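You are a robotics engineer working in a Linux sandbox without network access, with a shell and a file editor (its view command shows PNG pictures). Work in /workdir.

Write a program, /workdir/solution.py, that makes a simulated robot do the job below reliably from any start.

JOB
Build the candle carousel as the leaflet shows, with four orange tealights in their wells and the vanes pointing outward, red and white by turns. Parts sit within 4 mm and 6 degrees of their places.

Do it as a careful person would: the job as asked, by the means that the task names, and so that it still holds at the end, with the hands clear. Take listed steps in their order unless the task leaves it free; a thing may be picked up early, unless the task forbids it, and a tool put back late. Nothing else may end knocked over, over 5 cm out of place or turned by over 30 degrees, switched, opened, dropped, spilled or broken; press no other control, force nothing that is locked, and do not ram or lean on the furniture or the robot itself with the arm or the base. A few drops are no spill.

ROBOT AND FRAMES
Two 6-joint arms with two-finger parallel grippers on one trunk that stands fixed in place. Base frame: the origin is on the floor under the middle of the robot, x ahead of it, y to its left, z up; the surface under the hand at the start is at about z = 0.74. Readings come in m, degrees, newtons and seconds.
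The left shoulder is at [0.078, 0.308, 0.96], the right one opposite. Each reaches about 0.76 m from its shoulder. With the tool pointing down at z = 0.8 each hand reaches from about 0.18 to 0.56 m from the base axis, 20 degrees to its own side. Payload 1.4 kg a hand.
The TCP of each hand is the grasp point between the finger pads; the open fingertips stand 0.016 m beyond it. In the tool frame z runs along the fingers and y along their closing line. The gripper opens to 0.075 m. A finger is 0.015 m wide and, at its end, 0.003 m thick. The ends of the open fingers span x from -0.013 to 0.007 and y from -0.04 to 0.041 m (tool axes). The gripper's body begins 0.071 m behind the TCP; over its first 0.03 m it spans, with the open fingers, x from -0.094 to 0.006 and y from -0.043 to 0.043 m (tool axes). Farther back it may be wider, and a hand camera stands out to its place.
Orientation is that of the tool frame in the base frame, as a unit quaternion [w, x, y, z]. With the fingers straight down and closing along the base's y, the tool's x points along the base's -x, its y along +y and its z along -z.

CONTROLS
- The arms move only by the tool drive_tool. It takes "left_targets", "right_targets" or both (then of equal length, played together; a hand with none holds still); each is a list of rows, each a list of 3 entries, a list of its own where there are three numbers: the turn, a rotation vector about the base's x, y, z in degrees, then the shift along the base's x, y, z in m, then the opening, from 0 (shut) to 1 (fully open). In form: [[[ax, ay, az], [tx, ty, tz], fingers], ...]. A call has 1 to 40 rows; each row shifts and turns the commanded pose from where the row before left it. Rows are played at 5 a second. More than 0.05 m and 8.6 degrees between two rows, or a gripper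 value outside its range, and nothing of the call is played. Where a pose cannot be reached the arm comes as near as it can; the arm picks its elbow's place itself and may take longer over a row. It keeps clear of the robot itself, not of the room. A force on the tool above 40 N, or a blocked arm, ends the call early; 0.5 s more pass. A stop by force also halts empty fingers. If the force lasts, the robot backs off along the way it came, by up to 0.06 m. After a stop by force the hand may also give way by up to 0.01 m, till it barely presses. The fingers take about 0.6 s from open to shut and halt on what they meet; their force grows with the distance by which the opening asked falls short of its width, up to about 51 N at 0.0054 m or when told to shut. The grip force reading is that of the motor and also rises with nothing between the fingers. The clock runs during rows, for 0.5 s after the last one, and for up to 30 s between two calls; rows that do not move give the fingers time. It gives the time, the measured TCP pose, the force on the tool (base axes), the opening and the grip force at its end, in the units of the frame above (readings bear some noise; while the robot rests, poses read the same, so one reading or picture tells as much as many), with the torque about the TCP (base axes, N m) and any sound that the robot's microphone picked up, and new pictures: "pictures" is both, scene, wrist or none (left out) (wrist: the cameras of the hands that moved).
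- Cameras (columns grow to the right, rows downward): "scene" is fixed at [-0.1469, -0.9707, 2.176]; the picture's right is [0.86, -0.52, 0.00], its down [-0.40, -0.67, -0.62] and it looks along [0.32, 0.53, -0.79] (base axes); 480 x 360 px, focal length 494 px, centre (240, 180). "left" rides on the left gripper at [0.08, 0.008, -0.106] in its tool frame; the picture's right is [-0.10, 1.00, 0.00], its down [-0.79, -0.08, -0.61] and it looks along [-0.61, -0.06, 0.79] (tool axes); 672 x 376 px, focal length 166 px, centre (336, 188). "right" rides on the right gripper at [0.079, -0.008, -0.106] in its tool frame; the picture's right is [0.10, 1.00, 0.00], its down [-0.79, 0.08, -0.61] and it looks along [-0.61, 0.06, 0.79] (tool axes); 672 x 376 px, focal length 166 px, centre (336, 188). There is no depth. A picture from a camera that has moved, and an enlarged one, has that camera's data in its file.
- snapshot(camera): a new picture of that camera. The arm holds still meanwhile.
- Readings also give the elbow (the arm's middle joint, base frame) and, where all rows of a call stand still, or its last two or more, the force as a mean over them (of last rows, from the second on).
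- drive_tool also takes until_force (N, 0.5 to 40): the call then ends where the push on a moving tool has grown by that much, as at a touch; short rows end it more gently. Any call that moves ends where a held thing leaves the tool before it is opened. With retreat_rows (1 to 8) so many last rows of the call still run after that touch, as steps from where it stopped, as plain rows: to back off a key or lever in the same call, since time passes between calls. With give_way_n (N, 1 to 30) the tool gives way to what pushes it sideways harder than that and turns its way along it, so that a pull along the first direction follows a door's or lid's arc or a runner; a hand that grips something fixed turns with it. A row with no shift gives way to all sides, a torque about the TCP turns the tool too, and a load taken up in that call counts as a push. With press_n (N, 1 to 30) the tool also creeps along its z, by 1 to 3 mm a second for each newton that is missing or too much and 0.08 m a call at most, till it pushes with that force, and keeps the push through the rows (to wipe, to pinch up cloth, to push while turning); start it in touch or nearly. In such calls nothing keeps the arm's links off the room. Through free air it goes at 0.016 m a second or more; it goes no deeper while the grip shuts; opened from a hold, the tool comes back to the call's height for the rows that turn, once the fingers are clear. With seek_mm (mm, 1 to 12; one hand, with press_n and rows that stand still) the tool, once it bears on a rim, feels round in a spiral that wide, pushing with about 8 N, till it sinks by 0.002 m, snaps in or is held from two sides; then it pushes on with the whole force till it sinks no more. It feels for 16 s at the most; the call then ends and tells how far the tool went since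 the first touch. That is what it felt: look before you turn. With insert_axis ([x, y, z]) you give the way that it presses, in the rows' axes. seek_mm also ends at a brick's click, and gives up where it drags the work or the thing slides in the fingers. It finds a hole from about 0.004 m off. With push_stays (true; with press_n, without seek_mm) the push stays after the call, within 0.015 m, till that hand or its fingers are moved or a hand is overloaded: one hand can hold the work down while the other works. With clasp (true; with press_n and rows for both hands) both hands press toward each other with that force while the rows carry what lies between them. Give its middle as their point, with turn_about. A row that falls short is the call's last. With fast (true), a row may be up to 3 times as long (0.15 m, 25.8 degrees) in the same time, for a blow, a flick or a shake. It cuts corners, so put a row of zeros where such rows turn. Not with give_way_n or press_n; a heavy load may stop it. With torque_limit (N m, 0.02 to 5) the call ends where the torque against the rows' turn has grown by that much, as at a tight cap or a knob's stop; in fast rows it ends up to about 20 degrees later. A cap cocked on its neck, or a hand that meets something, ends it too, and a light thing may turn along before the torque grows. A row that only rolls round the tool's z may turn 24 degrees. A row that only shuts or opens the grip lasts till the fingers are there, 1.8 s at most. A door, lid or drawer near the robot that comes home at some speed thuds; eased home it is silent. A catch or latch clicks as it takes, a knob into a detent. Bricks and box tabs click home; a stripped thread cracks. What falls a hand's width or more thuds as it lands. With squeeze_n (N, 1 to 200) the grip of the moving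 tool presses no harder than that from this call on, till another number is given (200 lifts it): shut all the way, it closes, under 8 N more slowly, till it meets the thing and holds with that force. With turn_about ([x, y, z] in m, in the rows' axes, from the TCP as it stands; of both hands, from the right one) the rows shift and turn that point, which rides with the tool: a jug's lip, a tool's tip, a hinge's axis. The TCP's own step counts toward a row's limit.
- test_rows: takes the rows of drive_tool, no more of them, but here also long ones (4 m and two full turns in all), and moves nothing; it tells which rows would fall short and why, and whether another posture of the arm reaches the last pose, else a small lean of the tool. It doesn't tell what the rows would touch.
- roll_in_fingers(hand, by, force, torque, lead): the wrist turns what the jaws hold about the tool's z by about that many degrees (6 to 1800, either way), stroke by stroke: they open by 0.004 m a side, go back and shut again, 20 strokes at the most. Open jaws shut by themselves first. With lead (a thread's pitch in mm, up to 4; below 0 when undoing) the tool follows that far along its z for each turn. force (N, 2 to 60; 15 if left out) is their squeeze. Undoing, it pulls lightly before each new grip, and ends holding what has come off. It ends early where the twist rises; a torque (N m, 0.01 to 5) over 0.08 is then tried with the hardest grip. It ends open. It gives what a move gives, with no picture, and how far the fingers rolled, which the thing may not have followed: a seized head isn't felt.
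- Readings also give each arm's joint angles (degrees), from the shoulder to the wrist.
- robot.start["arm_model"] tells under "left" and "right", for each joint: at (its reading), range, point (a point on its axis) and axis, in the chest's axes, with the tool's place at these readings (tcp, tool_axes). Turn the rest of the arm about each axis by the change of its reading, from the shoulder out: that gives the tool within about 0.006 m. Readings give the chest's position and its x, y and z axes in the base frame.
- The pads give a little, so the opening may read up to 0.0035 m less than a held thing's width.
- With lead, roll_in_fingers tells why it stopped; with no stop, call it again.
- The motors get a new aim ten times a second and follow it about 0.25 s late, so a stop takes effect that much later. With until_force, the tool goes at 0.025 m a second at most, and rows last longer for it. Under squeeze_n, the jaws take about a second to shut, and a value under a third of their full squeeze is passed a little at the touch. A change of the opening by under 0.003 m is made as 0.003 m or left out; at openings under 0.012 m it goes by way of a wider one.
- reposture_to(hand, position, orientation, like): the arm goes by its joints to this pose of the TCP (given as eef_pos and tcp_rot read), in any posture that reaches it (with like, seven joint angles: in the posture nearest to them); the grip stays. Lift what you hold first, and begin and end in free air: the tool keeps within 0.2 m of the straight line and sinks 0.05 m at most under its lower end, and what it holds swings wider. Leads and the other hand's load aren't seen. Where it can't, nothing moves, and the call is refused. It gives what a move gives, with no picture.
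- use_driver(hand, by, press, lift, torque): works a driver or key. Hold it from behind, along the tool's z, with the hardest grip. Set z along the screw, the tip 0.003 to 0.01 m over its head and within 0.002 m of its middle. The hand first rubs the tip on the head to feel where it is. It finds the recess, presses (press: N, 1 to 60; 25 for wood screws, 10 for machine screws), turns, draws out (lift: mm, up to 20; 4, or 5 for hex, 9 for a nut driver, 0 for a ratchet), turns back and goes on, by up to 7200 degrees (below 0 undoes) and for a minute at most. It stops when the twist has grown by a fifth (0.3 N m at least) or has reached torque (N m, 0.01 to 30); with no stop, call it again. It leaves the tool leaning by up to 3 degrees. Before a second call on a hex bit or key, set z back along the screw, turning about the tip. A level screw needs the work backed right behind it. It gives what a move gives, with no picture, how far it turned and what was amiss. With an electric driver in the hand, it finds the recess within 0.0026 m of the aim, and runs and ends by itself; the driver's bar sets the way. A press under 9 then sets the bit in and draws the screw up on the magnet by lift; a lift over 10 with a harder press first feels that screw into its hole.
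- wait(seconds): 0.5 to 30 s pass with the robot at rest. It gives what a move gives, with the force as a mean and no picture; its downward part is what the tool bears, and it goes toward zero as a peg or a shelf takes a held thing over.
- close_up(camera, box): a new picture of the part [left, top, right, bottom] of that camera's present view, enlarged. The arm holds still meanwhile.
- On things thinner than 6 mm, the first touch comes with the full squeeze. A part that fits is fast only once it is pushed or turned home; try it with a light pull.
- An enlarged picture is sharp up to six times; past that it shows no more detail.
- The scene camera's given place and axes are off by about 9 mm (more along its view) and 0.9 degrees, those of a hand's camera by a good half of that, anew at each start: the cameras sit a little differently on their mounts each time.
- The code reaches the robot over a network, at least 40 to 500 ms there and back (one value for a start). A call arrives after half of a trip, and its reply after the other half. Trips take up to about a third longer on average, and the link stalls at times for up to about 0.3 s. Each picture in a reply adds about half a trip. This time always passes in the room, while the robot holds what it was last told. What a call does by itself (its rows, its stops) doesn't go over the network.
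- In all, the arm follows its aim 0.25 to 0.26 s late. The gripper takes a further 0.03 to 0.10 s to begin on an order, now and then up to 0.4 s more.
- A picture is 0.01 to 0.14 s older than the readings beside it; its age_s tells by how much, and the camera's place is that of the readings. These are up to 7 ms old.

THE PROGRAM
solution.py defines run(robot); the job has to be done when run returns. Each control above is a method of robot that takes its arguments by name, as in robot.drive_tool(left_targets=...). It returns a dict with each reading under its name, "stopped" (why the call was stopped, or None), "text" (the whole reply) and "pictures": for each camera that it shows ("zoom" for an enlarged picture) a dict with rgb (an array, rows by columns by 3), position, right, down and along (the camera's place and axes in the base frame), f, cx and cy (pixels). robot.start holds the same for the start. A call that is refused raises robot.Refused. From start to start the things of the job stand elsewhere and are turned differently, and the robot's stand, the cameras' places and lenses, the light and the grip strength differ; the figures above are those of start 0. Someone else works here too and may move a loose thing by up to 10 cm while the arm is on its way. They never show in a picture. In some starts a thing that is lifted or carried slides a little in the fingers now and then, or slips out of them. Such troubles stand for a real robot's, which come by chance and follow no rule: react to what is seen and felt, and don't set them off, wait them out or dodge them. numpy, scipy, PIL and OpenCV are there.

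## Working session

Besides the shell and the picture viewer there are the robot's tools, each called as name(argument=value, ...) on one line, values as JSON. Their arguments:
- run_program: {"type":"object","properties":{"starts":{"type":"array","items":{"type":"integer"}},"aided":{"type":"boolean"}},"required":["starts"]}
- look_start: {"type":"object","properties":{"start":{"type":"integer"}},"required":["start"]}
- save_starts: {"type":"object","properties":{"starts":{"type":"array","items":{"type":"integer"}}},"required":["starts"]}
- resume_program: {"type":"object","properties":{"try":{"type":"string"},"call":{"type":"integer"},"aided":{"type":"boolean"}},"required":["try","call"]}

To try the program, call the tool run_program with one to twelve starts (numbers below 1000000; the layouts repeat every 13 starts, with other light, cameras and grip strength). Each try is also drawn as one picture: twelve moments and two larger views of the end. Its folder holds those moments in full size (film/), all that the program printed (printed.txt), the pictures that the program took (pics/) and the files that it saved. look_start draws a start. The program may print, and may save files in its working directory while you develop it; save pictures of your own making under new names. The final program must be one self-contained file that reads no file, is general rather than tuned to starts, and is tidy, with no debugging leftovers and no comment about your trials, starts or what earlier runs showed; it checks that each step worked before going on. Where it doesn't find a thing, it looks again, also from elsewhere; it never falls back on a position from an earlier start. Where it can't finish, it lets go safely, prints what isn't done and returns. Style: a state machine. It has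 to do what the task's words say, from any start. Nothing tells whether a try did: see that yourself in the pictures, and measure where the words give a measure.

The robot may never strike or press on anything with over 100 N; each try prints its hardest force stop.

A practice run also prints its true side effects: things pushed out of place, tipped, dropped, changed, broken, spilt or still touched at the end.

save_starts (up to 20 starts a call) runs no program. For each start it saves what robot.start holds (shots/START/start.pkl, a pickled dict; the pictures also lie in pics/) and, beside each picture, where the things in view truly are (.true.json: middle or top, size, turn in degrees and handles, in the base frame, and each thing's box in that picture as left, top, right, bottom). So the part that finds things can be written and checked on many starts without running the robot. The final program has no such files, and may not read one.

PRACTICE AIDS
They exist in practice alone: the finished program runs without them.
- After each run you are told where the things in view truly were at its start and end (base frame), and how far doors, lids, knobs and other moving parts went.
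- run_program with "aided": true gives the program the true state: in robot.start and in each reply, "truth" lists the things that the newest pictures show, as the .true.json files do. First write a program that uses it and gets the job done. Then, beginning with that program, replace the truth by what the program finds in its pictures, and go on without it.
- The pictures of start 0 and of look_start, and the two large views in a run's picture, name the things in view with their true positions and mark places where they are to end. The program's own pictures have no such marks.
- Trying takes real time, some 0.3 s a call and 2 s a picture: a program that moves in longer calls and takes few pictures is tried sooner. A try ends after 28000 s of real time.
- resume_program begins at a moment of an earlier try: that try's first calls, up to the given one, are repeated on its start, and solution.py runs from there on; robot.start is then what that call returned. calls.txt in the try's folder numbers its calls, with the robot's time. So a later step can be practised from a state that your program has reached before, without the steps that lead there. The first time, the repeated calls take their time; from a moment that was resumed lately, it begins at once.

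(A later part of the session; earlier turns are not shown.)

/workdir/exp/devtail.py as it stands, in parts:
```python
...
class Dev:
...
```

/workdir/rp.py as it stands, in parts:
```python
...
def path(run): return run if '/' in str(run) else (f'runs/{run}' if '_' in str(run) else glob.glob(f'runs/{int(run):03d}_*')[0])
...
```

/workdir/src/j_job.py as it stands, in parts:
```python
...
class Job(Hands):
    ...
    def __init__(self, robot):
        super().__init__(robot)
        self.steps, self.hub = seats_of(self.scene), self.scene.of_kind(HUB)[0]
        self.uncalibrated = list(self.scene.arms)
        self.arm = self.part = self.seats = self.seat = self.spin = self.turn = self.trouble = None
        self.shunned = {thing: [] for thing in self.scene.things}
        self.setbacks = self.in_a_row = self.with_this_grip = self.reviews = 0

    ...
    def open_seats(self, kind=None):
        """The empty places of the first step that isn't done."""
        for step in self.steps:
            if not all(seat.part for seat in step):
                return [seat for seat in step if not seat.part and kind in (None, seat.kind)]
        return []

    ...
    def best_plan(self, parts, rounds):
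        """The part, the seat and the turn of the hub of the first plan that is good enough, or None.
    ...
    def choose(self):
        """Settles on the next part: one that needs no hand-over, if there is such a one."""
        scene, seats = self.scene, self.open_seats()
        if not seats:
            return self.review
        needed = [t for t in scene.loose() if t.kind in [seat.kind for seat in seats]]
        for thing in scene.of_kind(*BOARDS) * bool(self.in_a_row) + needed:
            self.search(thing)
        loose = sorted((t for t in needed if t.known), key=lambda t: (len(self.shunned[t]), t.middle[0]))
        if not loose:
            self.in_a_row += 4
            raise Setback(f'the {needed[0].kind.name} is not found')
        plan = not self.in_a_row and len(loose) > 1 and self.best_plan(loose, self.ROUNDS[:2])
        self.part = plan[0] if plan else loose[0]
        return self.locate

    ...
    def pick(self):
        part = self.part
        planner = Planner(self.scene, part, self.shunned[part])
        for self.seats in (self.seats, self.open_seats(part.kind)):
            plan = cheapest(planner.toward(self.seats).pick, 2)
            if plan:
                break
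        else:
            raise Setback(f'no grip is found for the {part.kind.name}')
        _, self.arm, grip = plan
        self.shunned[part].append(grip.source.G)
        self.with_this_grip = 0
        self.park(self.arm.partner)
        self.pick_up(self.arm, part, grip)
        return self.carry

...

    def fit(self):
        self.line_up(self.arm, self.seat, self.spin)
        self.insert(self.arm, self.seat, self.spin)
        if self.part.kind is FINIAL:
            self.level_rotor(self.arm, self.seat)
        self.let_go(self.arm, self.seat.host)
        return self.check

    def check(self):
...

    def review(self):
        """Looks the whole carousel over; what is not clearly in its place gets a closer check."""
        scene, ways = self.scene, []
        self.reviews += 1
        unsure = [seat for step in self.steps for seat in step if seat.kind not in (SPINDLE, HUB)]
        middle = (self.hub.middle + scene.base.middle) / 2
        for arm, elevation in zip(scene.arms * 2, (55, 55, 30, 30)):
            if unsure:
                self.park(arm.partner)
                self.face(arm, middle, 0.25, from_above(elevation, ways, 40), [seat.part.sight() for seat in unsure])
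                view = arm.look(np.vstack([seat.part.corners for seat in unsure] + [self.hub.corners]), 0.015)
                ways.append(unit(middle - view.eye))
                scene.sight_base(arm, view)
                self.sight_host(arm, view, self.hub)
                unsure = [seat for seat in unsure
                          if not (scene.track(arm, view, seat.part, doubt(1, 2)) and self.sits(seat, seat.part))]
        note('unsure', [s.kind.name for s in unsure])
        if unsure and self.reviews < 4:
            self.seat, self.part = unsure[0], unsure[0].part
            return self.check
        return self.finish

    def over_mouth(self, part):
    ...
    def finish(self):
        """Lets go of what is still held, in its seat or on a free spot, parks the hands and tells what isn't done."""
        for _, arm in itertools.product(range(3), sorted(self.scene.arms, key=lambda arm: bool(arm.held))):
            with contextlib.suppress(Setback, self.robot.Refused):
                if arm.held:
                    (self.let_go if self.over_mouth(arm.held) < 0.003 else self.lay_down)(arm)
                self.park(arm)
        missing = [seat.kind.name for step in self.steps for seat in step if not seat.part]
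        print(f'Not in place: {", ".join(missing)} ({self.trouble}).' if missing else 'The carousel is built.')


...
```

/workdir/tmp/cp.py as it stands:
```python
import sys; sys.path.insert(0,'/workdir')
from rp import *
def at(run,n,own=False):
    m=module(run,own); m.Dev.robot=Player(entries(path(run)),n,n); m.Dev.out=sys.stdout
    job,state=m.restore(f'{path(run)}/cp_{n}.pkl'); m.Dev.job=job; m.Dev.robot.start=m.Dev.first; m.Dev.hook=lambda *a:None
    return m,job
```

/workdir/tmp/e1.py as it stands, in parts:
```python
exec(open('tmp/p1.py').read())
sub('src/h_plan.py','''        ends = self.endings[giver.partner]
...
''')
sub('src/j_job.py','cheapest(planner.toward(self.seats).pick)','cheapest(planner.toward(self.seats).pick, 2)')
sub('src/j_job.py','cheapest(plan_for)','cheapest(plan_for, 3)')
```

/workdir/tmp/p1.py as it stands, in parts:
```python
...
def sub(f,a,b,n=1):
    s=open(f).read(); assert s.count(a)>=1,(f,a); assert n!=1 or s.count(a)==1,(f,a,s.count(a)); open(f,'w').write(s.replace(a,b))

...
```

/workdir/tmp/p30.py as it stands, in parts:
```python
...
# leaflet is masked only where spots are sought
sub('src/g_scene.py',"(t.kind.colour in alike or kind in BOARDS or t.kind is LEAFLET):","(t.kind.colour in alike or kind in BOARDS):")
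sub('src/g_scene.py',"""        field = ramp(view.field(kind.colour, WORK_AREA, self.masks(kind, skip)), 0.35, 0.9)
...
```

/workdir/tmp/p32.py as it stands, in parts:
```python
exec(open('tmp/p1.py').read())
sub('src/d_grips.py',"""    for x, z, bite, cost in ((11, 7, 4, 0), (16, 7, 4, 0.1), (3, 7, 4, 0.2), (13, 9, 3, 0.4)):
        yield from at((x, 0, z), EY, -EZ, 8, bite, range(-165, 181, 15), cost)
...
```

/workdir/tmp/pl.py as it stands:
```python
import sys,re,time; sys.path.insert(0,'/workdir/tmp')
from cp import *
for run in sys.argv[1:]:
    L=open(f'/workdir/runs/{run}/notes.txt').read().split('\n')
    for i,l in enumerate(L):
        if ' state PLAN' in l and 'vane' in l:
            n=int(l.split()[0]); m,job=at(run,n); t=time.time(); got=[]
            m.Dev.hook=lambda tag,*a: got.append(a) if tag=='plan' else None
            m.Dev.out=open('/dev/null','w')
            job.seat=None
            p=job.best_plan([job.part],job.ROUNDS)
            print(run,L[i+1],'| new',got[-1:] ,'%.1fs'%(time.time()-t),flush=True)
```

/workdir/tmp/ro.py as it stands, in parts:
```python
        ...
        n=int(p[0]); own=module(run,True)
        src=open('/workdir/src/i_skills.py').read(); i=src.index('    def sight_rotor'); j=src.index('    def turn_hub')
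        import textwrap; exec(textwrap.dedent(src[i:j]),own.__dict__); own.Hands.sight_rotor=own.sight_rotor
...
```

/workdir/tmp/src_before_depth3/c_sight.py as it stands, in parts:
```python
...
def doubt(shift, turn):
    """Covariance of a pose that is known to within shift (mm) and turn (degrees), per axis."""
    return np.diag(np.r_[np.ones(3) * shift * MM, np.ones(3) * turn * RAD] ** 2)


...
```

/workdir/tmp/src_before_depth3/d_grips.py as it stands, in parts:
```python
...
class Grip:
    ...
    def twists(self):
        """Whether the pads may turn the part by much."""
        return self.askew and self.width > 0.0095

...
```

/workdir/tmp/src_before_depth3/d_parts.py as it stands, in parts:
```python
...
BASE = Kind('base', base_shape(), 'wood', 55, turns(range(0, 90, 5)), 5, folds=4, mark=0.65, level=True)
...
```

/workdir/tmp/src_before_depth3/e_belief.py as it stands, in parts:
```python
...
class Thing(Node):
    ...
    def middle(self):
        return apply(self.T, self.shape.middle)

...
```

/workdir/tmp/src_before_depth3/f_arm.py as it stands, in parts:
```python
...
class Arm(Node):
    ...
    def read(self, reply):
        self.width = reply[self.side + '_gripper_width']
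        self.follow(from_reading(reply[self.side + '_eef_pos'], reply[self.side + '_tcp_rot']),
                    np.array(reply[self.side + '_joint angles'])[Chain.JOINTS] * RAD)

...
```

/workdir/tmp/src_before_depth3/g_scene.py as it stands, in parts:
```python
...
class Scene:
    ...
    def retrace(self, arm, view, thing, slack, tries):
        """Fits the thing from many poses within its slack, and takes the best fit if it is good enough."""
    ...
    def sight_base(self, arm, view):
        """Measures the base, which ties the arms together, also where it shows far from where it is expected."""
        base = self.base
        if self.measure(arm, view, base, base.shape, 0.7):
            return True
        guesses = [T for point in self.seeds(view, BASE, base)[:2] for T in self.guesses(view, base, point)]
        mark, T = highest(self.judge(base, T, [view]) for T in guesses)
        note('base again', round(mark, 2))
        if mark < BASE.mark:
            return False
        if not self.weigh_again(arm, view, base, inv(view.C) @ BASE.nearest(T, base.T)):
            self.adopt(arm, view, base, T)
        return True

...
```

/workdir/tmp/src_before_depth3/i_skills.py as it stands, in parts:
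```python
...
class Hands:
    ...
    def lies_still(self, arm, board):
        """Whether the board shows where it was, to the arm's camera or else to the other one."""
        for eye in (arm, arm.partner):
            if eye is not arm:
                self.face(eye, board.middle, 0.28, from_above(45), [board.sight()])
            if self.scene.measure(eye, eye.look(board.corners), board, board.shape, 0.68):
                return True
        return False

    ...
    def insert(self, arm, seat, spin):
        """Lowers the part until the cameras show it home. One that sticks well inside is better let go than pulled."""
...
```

View /workdir/tmp/m.png

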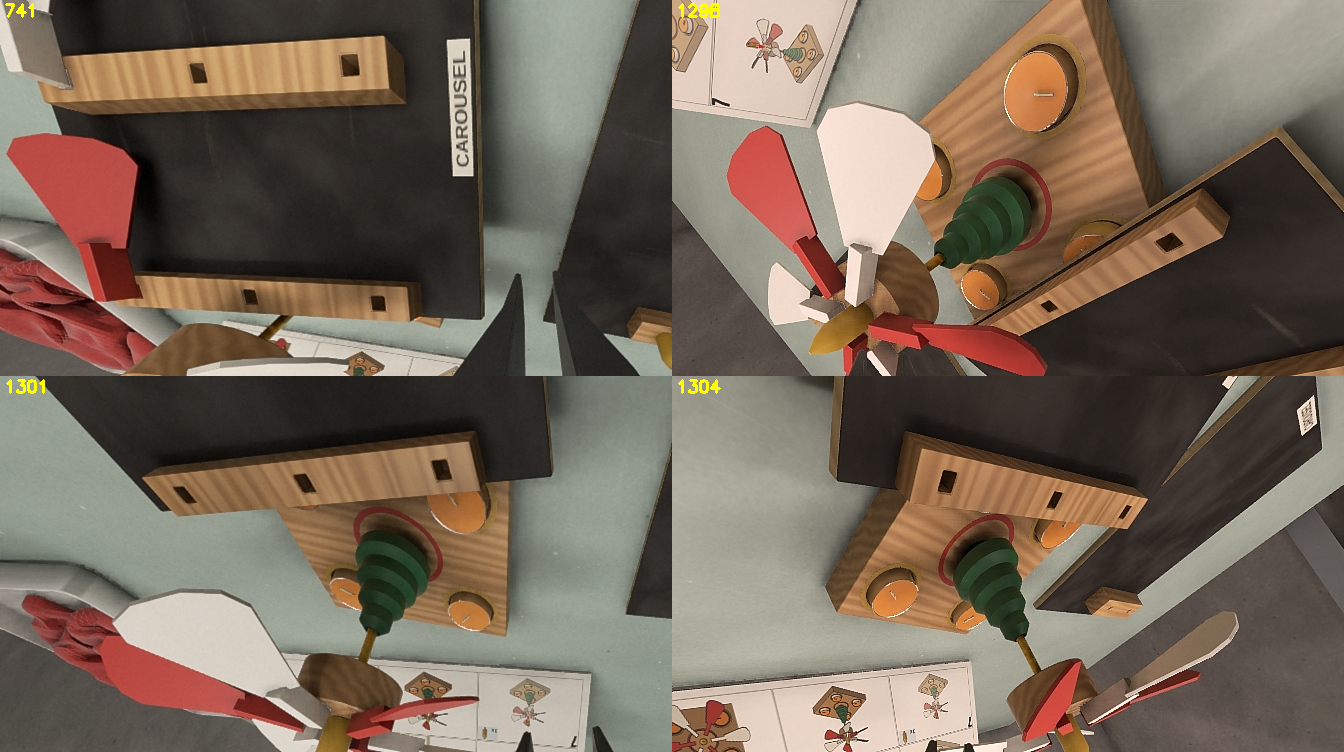

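```bash
cd /workdir && cat > tmp/e2.py <<'E'
exec(open('tmp/p1.py').read())
sub('src/d_grips.py','return self.askew and self.width > 0.0095','return self.askew and self.width > 0.009')
sub('src/i_skills.py','''        """Whether the board shows where it was, to the arm's camera or else to the other one."""
        for eye in (arm, arm.partner):
''','''        """Whether the board shows where it was, to the arm's camera or else, beyond doubt, to the other one."""
        for eye, least in ((arm, 0.68), (arm.partner, 0.86)):
''')
sub('src/i_skills.py','board, board.shape, 0.68):','board, board.shape, least):')
sub('src/g_scene.py','''        if mark < BASE.mark:
            return False
''','''        if mark < BASE.mark:
            return self.surveyed and self.retrace(arm, view, base, doubt((15, 15, 0.1), (0.05, 0.05, 8)), 80)
''')
sub('src/j_job.py','''self.spin = self.turn = self.trouble = None''','''self.spin = self.turn = self.trouble = self.unsure = None''')
sub('src/j_job.py','''self.with_this_grip = self.reviews = 0''','''self.with_this_grip = 0''')
sub('src/j_job.py','''    def fit(self):
''','''    def fit(self):
        self.unsure = None
''')
sub('src/j_job.py','''    def review(self):
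        """Looks the whole carousel over; what is not clearly in its place gets a closer check."""
        scene, ways = self.scene, []
        self.reviews += 1
''','''    def look_over(self):
        """Looks at the whole carousel; gives the seats whose parts do not clearly show in them."""
        scene, ways = self.scene, []
''')
sub('src/j_job.py','''        if unsure and self.reviews < 4:
            self.seat, self.part = unsure[0], unsure[0].part
            return self.check
        return self.finish
''','''        return unsure

    def review(self):
        """Once all is fitted, each part that is in doubt gets a closer check."""
        if self.unsure is None:
            self.unsure = self.look_over()
        if not self.unsure:
            return self.finish
        self.seat = self.unsure.pop(0)
        self.part = self.seat.part
        return self.check
''')
sub('src/j_job.py','''        missing = [seat.kind.name for step in self.steps for seat in step if not seat.part]
        print(f'Not in place: {", ".join(missing)} ({self.trouble}).' if missing else 'The carousel is built.')
''','''        undone = [s.kind.name for step in self.steps for s in step if not s.part or s in (self.unsure or [])]
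        if undone:
            print(f'Not in place, or not seen to be: {", ".join(undone)} ({self.trouble}).')
        else:
            print('The carousel is built' + (', but was not looked over.' if self.unsure is None else '.'))
''')
E
./py tmp/e2.py && ./py build.py dev && cat exp/devtail.py | head -120; ./py tmp/pl.py 039_start4007 039_start4020 036_start2018 036_start2031 032_start1408 2>&1 | cut -c1-150
```

```text
dev 2958 lines


# ================================================================ development harness
import pickle as _pk, time as _tm, os as _os, traceback as _tb, json as _js
np.set_printoptions(precision=2, suppress=True, linewidth=220)
class Dev:
    robot = None; out = None; before = None; hook = None; t0 = _tm.time(); job = None
class Logged:
    def __init__(s, r, n=0):
        s.r = r; s.Refused = r.Refused; s.n = n; s.truth = {}
        s.f = open('log.pkl', 'wb'); s.start = s.dump('start', {}, r.start)
    def dump(s, name, k, rep):
        rep = dict(rep); pics = rep.get('pictures', {})
        rep['pictures'] = {c: {**p, 'rgb': cv2.imencode('.jpg', p['rgb'][..., ::-1], [1, 97, cv2.IMWRITE_JPEG_SAMPLING_FACTOR, cv2.IMWRITE_JPEG_SAMPLING_FACTOR_444])[1]} for c, p in pics.items()}
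        _pk.dump((s.n, name, k, rep, ''), s.f); s.f.flush()
        rep = dict(rep); rep['pictures'] = {c: {**p, 'rgb': cv2.imdecode(p['rgb'], 1)[..., ::-1].copy()} for c, p in rep['pictures'].items()}
        s.last = rep
        if rep.get('truth'): s.truth = rep['truth']
        return rep
    def __getattr__(s, name):
        def call(**k):
            s.n += 1
            return s.dump(name, k, getattr(s.r, name)(**k))
        return call
_U = np.repeat([MM, RAD], 3)
def _name(n):
    return n.kind.name if isinstance(n, Thing) else n.side if isinstance(n, Arm) else str(n)
def _truth(t):
    tr = Dev.robot.truth
    tr = tr.get('things', []) if isinstance(tr, dict) else tr
    key = t.kind.name.split()[-1] if t.kind in (TEALIGHT, TREE, HUB, BASE) else t.kind.name
    c = [x for x in tr if x['name'].endswith(key)]
    if not c: return ''
    x = min(c, key=lambda x: np.linalg.norm(np.array(x['centre']) - t.middle))
    return f" true{(np.array(x['centre']) * 1e3)} d{(t.middle - x['centre']) * 1e3} yaw {x.get('yaw')} tilt {x.get('tilt')}"
def _ids():
    g = globals(); ids = {}
    for k, v in g.items():
        if isinstance(v, Kind):
            ids[id(v)] = ('kind', k); ids.setdefault(id(v.shape), ('shape', k))
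    return ids
class _Dump(_pk.Pickler):
    def persistent_id(s, o):
        if o is Dev.robot: return ('robot', 0)
        if isinstance(o, View): return ('none', 0)
        if isinstance(o, type) and globals().get(o.__name__) is o and o.__module__ == Job.__module__: return ('kind', o.__name__)
        return s.ids.get(id(o))
class _Load(_pk.Unpickler):
    def persistent_load(s, p):
        return Dev.robot if p[0] == 'robot' else None if p[0] == 'none' else globals()[p[1]] if p[0] == 'kind' else globals()[p[1]].shape
def checkpoint(job, state):
    with open(f'cp_{Dev.robot.n}.pkl', 'wb') as f:
        d = _Dump(f); d.ids = _ids(); d.dump((job, state.__name__, RANDOM.bit_generator.state, Dev.first))
def restore(path):
    job, state, rs, first = _Load(open(path, 'rb')).load()
    RANDOM.bit_generator.state = rs; Dev.first = first
    return job, state
def note(tag, *a):
    if Dev.hook: Dev.hook(tag, *a)
    if tag == 'before nudge': Dev.motors = a[0].motors; return
    if tag == 'surprise':
        if a[0] < 25: return
        a = (round(a[0]),)
    if tag == 'fit':
        side, node, fit, least = a; tag = 'measure'
        a = (side, _name(node), 'ok' if fit.support >= least and fit.shown > 0.12 else 'NO', f'sup {fit.support:.2f} shown {fit.shown:.2f} r {fit.range:.2f}', gap(node.T, fit.T) / _U)
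    elif tag == 'state':
        if not Dev.hook: checkpoint(*a)
        a = (a[1].__name__.upper(), _name(a[0].part), f'clock {Dev.robot.last.get("clock")} real {_tm.time() - Dev.t0:.0f} cpu {_tm.process_time():.0f}')
    elif tag == 'things':
        ts = a[1:] or [t for t in a[0].things if t.known]
        a = ['\n   ' + f'{t.kind.name} {t.middle * 1e3} z{t.T[:3, 2]} yaw {math.atan2(t.T[1, 0], t.T[0, 0]) / RAD:.0f}' + _truth(t) for t in ts]
    elif tag == 'grasp':
        arm, part, grip = a
        a = (arm.side, part.kind.name, 'err(tool)', np.kron(np.eye(2), arm.T[:3, :3].T) @ gap(arm.T, part.T @ grip.G) / _U, 'q', arm.q / RAD, 'G', grip.G[:3, 3] / MM, grip.G[:3, 2])
    elif tag in ('enter', 'pushed'):
        arm, part, seat = a
        H = carry(apply(part.T, seat.tip) - part.T[:3, 3]) @ part.against(seat.host)
        a = (arm.side, 'tip', (apply(part.T, seat.tip) - seat.mouth) / MM, 'tilt', swing(seat.T[:3, 2], part.T[:3, 2]) / RAD, 'sd', np.sqrt(np.diag(H @ arm.belief.P @ H.T)) / _U, 'q', arm.q / RAD, 'F', Dev.robot.last.get(arm.side + '_wrist_force'), _truth(part))
    elif tag == 'seated':
        part, seat, e = a
        a = (part.kind.name, np.array(e), gap(seat.T, part.kind.nearest(part.T, seat.T)) / _U, _truth(part))
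    elif tag == 'setback':
        print('SETBACK', Dev.robot.n, a[0])
    print(Dev.robot.n, tag, *a, file=Dev.out, flush=True)
RESUME = None
def run(robot):
    Dev.out = open('notes.txt', 'w')
    Dev.robot = Logged(robot, RESUME[1] if RESUME else 0)
    try:
        if RESUME:
            job, state = restore(f'/workdir/runs/{RESUME[0]}/cp_{RESUME[1]}.pkl')
            Dev.robot.start = Dev.first
            state = RESUME[2] or state
        else:
            Dev.first = {**Dev.robot.start, 'pictures': {k: {**p, 'rgb': p['rgb'][..., :0]} for k, p in Dev.robot.start['pictures'].items()}}
            job, state = Job(Dev.robot), 'get_bearings'
        job.run(getattr(job, state))
    except Exception:
        print(_tb.format_exc()[-900:])
_restore = restore
def restore(path):
    job, state = _restore(path)
    for old, new in zip(sum(job.steps, []), sum(seats_of(job.scene), [])):
        part = old.part; old.__dict__.update(new.__dict__); old.part = part
    if not isinstance(job.shunned, dict):
        job.hub = job.scene.of_kind(HUB)[0]; job.uncalibrated = []; job.shunned = {t: [] for t in job.scene.things}; job.last_seen = {}
        job.in_a_row = job.with_this_grip = job.turns = job.reviews = 0; job.trouble = None
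    return job, state
_restore2 = restore
def restore(path):
    job, state = _restore2(path)
    a, b = job.scene.arms
    if not hasattr(a, 'partner'):
        a.partner, b.partner = b, a
        for arm in (a, b): arm.aims_at(arm.aim, 6)
    return job, state
_restore3 = restore
def restore(path):
    job, state = _restore3(path)
039_start4007 413 plan white vane 0 1.63 0 | new [('white vane', 0, np.float64(1.63), 0)] 0.3s
039_start4007 467 plan white vane 0 1.5 30 | new [('white vane', 0, np.float64(1.5), 30)] 0.3s
039_start4007 535 plan red vane 2 3.96 0 | new [('red vane', 2, np.float64(3.92), 0)] 4.2s
039_start4007 623 plan red vane 2 5.04 0 | new [('red vane', 2, np.float64(5.33), 0)] 2.4s
039_start4007 698 plan red vane 2 10.7 90 | new [('red vane', 2, np.float64(12.0), 120)] 3.2s
039_start4007 727 plan red vane 2 11.92 30 | new [('red vane', 2, np.float64(13.79), 30)] 2.6s
039_start4007 773 plan white vane 2 7.87 -30 | new [('white vane', 2, np.float64(7.7), -30)] 3.0s
039_start4007 875 plan red vane 0 4.48 30 | new [('red vane', 0, np.float64(4.48), 30)] 0.7s
039_start4020 427 plan white vane 0 1.63 0 | new [('white vane', 0, np.float64(1.63), 0)] 0.3s
039_start4020 474 plan white vane 0 1.59 30 | new [('white vane', 0, np.float64(1.59), 30)] 0.4s
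039_start4020 545 plan red vane 2 3.9 0 | new [('red vane', 2, np.float64(4.11), 0)] 4.2s
039_start4020 632 plan red vane 2 4.92 0 | new [('red vane', 2, np.float64(4.79), 0)] 2.6s
039_start4020 716 plan red vane 2 11.98 90 | new [('red vane', 2, np.float64(14.43), 90)] 3.0s
039_start4020 741 plan red vane 2 12.46 30 | new [('red vane', 2, np.float64(15.05), 30)] 2.9s
039_start4020 786 plan white vane 2 8.22 -30 | new [('white vane', 2, np.float64(7.68), -30)] 3.2s
039_start4020 874 plan red vane 0 5.98 30 | new [('red vane', 0, np.float64(5.98), 30)] 2.2s
039_start4020 917 plan red vane 0 6.29 0 | new [('red vane', 0, np.float64(6.34), 0)] 2.8s
036_start2018 433 plan white vane 0 0.86 60 | new [('white vane', 0, np.float64(0.36), 0)] 0.3s
036_start2018 492 plan white vane 0 0.92 90 | new [('white vane', 0, np.float64(0.92), 90)] 0.9s
036_start2018 574 plan red vane 2 4.46 0 | new [('red vane', 2, np.float64(3.89), 0)] 4.0s
036_start2018 667 plan red vane 2 5.18 0 | new [('red vane', 2, np.float64(5.68), 0)] 2.6s
036_start2018 764 plan red vane 2 10.24 90 | new [('red vane', 2, np.float64(12.3), 90)] 1.8s
036_start2018 814 plan white vane 2 8.83 -30 | new [('white vane', 2, np.float64(8.24), -30)] 3.0s
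036_start2018 895 plan red vane 0 5.41 30 | new [('red vane', 0, np.float64(5.41), 30)] 2.1s
036_start2031 442 plan white vane 0 0.87 60 | new [('white vane', 0, np.float64(0.37), 0)] 0.3s
036_start2031 491 plan white vane 0 1.21 90 | new [('white vane', 0, np.float64(1.21), 90)] 0.5s
036_start2031 569 plan red vane 2 3.72 0 | new [('red vane', 2, np.float64(4.25), 0)] 3.8s
036_start2031 656 plan red vane 2 5.17 0 | new [('red vane', 2, np.float64(5.19), 0)] 2.3s
036_start2031 738 plan red vane 2 11.35 90 | new [('red vane', 2, np.float64(11.76), 120)] 2.2s
036_start2031 754 plan red vane 2 10.04 120 | new [('red vane', 2, np.float64(13.77), 90)] 2.5s
036_start2031 821 plan white vane 2 8.52 -30 | new [('white vane', 2, np.float64(8.32), -60)] 2.7s
036_start2031 922 plan red vane 0 4.43 30 | new [('red vane', 0, np.float64(4.43), 30)] 0.7s
032_start1408 471 plan red vane 0 2.78 0 | new [('red vane', 0, np.float64(2.78), 0)] 0.4s
032_start1408 525 plan white vane 2 5.07 30 | new [('white vane', 2, np.float64(5.08), 30)] 5.9s
032_start1408 571 plan red vane 1 3.87 0 | new [('red vane', 1, np.float64(3.57), 0)] 0.8s
032_start1408 634 plan white vane 0 2.0 30 | new [('white vane', 0, np.float64(2.0), 30)] 1.4s
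032_start1408 697 plan white vane 2 5.56 0 | new [('white vane', 2, np.float64(5.66), 0)] 6.2s
032_start1408 779 plan white vane 2 11.76 180 | new [('white vane', 2, np.float64(5.29), 120)] 4.1s
032_start1408 887 state DISLODGE red vane clock None real 1880 cpu 121 | new [] 3.8s
032_start1408 895 state DISLODGE red vane clock None real 1902 cpu 128 | new [] 3.8s
032_start1408 915 plan red vane 2 9.67 -120 | new [('red vane', 2, np.float64(9.72), -120)] 4.6s
032_start1408 937 plan red vane 2 9.19 -30 | new [('red vane', 2, np.float64(9.76), -30)] 5.1s
```

```bash
cd /workdir && cat > tmp/e3.py <<'E'
exec(open('tmp/p1.py').read())
sub('src/j_job.py','''        """Settles on the next part: one that needs no hand-over, if there is such a one."""''',
'''        """Settles on the next part: one that needs no hand-over, if there is such a one, or the easiest of a few."""''')
sub('src/j_job.py','''        plan = not self.in_a_row and len(loose) > 1 and self.best_plan(loose, self.ROUNDS[:2])
''','''        rounds = self.ROUNDS[:2] if len(loose) > 3 else self.ROUNDS
        plan = not self.in_a_row and len(loose) > 1 and self.best_plan(loose, rounds)
''')
E
./py tmp/e3.py && ./py build.py dev && cat > tmp/ch.py <<'E'
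import sys,re,time,glob; sys.path.insert(0,'/workdir/tmp')
from cp import *
for run in sys.argv[1:]:
    L=open(f'/workdir/runs/{run}/notes.txt').read().split('\n')
    for i,l in enumerate(L):
        if ' state LOCATE' in l:
            n=int(l.split()[0]); m,job=at(run,n); t=time.time(); got=[]
            m.Dev.hook=lambda tag,*a: got.append(a) if tag=='plan' else None
            m.Dev.out=open('/dev/null','w')
            seats=job.open_seats()
            loose=sorted((t for t in job.scene.loose() if t.known and t.kind in [s.kind for s in seats]),key=lambda t:(len(job.shunned[t]),t.middle[0]))
            if job.in_a_row or not 1<len(loose)<4 or seats[0].kind not in m.VANES: continue
            p=job.best_plan(loose,job.ROUNDS)
            old=next(k for k in L[i:] if ' plan ' in k or 'DISLODGE' in k)
            print(run,len(loose),old[:40],'| new',[(a[0],a[1],float(a[2]),a[3]) for a in got[-1:]],'same' if p and p[0] is job.part else 'OTHER','%.1fs'%(time.time()-t),flush=True)
E
./py tmp/ch.py 039_start4007 039_start4020 039_start4011 039_start4008 039_start4021 039_start4004 039_start4012 039_start4015 $(ls runs | grep 036_) 2>&1 | cut -c1-150
```

```text
dev 2959 lines
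039_start4007 3 623 plan red vane 2 5.04 0 | new [('red vane', 2, 5.44, 0)] same 5.2s
039_start4007 2 698 plan red vane 2 10.7 90 | new [('white vane', 2, 8.47, 60)] OTHER 5.9s
039_start4020 3 632 plan red vane 2 4.92 0 | new [('red vane', 2, 4.89, 0)] same 5.0s
039_start4020 2 716 plan red vane 2 11.98 90 | new [('white vane', 2, 8.03, 60)] OTHER 5.9s
039_start4011 3 592 plan red vane 0 1.9 -60 | new [('red vane', 0, 2.12, -60)] same 1.1s
039_start4011 2 660 plan white vane 2 6.09 0 | new [('white vane', 2, 6.44, 0)] same 4.4s
039_start4008 3 655 plan white vane 0 6.41 -60 | new [('white vane', 2, 5.76, 0)] same 11.7s
039_start4008 2 716 plan white vane 2 5.28 -60 | new [('red vane', 2, 5.57, 0)] OTHER 5.0s
039_start4021 3 677 plan white vane 2 6.06 -60 | new [('white vane', 2, 6.08, 0)] same 12.1s
039_start4021 2 757 plan white vane 2 5.31 -150 | new [('white vane', 2, 5.12, -150)] same 12.1s
039_start4004 3 574 plan red vane 0 3.46 0 | new [('red vane', 0, 2.44, 0)] same 0.8s
039_start4004 2 623 plan white vane 2 5.57 -30 | new [('red vane', 2, 4.88, 0)] OTHER 4.0s
039_start4012 3 645 plan red vane 2 4.75 0 | new [('red vane', 1, 6.08, 0)] OTHER 9.1s
039_start4012 2 740 plan white vane 2 6.27 60 | new [('red vane', 1, 6.22, 30)] OTHER 4.4s
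039_start4015 3 598 plan white vane 0 2.54 0 | new [('white vane', 0, 2.55, 0)] same 0.7s
039_start4015 2 646 plan white vane 2 7.34 -90 | new [('white vane', 2, 7.09, -90)] same 7.7s
036_start2014 3 543 plan red vane 0 0.03 0 | new [('red vane', 0, 0.01, 0)] same 0.4s
036_start2014 2 588 plan white vane 0 3.48 0 | new [('white vane', 0, 3.27, 0)] same 0.7s
036_start2016 3 529 plan red vane 0 0.63 -30 | new [('red vane', 0, 0.63, -30)] same 0.4s
036_start2016 2 595 plan red vane 2 4.48 0 | new [('white vane', 2, 5.82, 0)] OTHER 3.0s
036_start2018 3 667 plan red vane 2 5.18 0 | new [('red vane', 2, 5.47, 0)] same 6.0s
036_start2018 2 764 plan red vane 2 10.24 90 | new [('white vane', 2, 7.68, 30)] OTHER 4.6s
036_start2019 3 596 plan white vane 0 4.62 90 | new [('white vane', 0, 4.76, 90)] same 9.3s
036_start2019 2 671 plan white vane 2 5.31 60 | new [('white vane', 2, 5.34, 60)] same 3.6s
036_start2021 3 570 plan red vane 0 3.13 -60 | new [('red vane', 0, 0.75, -60)] same 0.9s
036_start2021 2 649 plan red vane 0 2.48 0 | new [('red vane', 0, 2.49, 0)] same 0.9s
036_start2022 3 590 plan red vane 0 4.99 0 | new [('red vane', 0, 4.19, -60)] OTHER 0.9s
036_start2022 2 636 plan white vane 2 7.08 120 | new [('red vane', 0, 4.47, -90)] OTHER 0.5s
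036_start2024 3 571 plan white vane 2 5.58 0 | new [('red vane', 2, 6.11, 0)] OTHER 12.9s
036_start2024 2 645 plan red vane 2 6.42 0 | new [('red vane', 2, 4.7, 0)] same 13.0s
036_start2025 3 635 plan white vane 2 5.17 30 | new [('red vane', 0, 4.09, 90)] OTHER 0.9s
036_start2025 2 738 plan red vane 0 6.17 60 | new [('red vane', 1, 3.51, 0)] OTHER 1.4s
036_start2031 3 656 plan red vane 2 5.17 0 | new [('red vane', 2, 5.11, 0)] same 5.6s
036_start2031 2 738 plan red vane 2 11.35 90 | new [('white vane', 2, 8.75, 60)] OTHER 6.1s
036_start2035 3 604 plan red vane 2 6.41 -60 | new [('red vane', 2, 6.19, 30)] same 12.1s
036_start2035 2 709 plan white vane 2 9.93 0 | new [('red vane', 2, 5.64, 90)] OTHER 8.7s
036_start2044 3 606 plan red vane 2 5.04 0 | new [('red vane', 2, 4.65, 0)] same 5.7s
036_start2044 2 686 plan red vane 2 10.55 90 | new [('white vane', 2, 7.82, 60)] OTHER 6.3s
036_start2048 3 627 plan red vane 2 6.4 30 | new [('red vane', 1, 3.72, 0)] OTHER 1.3s
036_start2048 2 728 plan white vane 2 6.45 0 | new [('red vane', 1, 4.2, 180)] OTHER 3.2s
```

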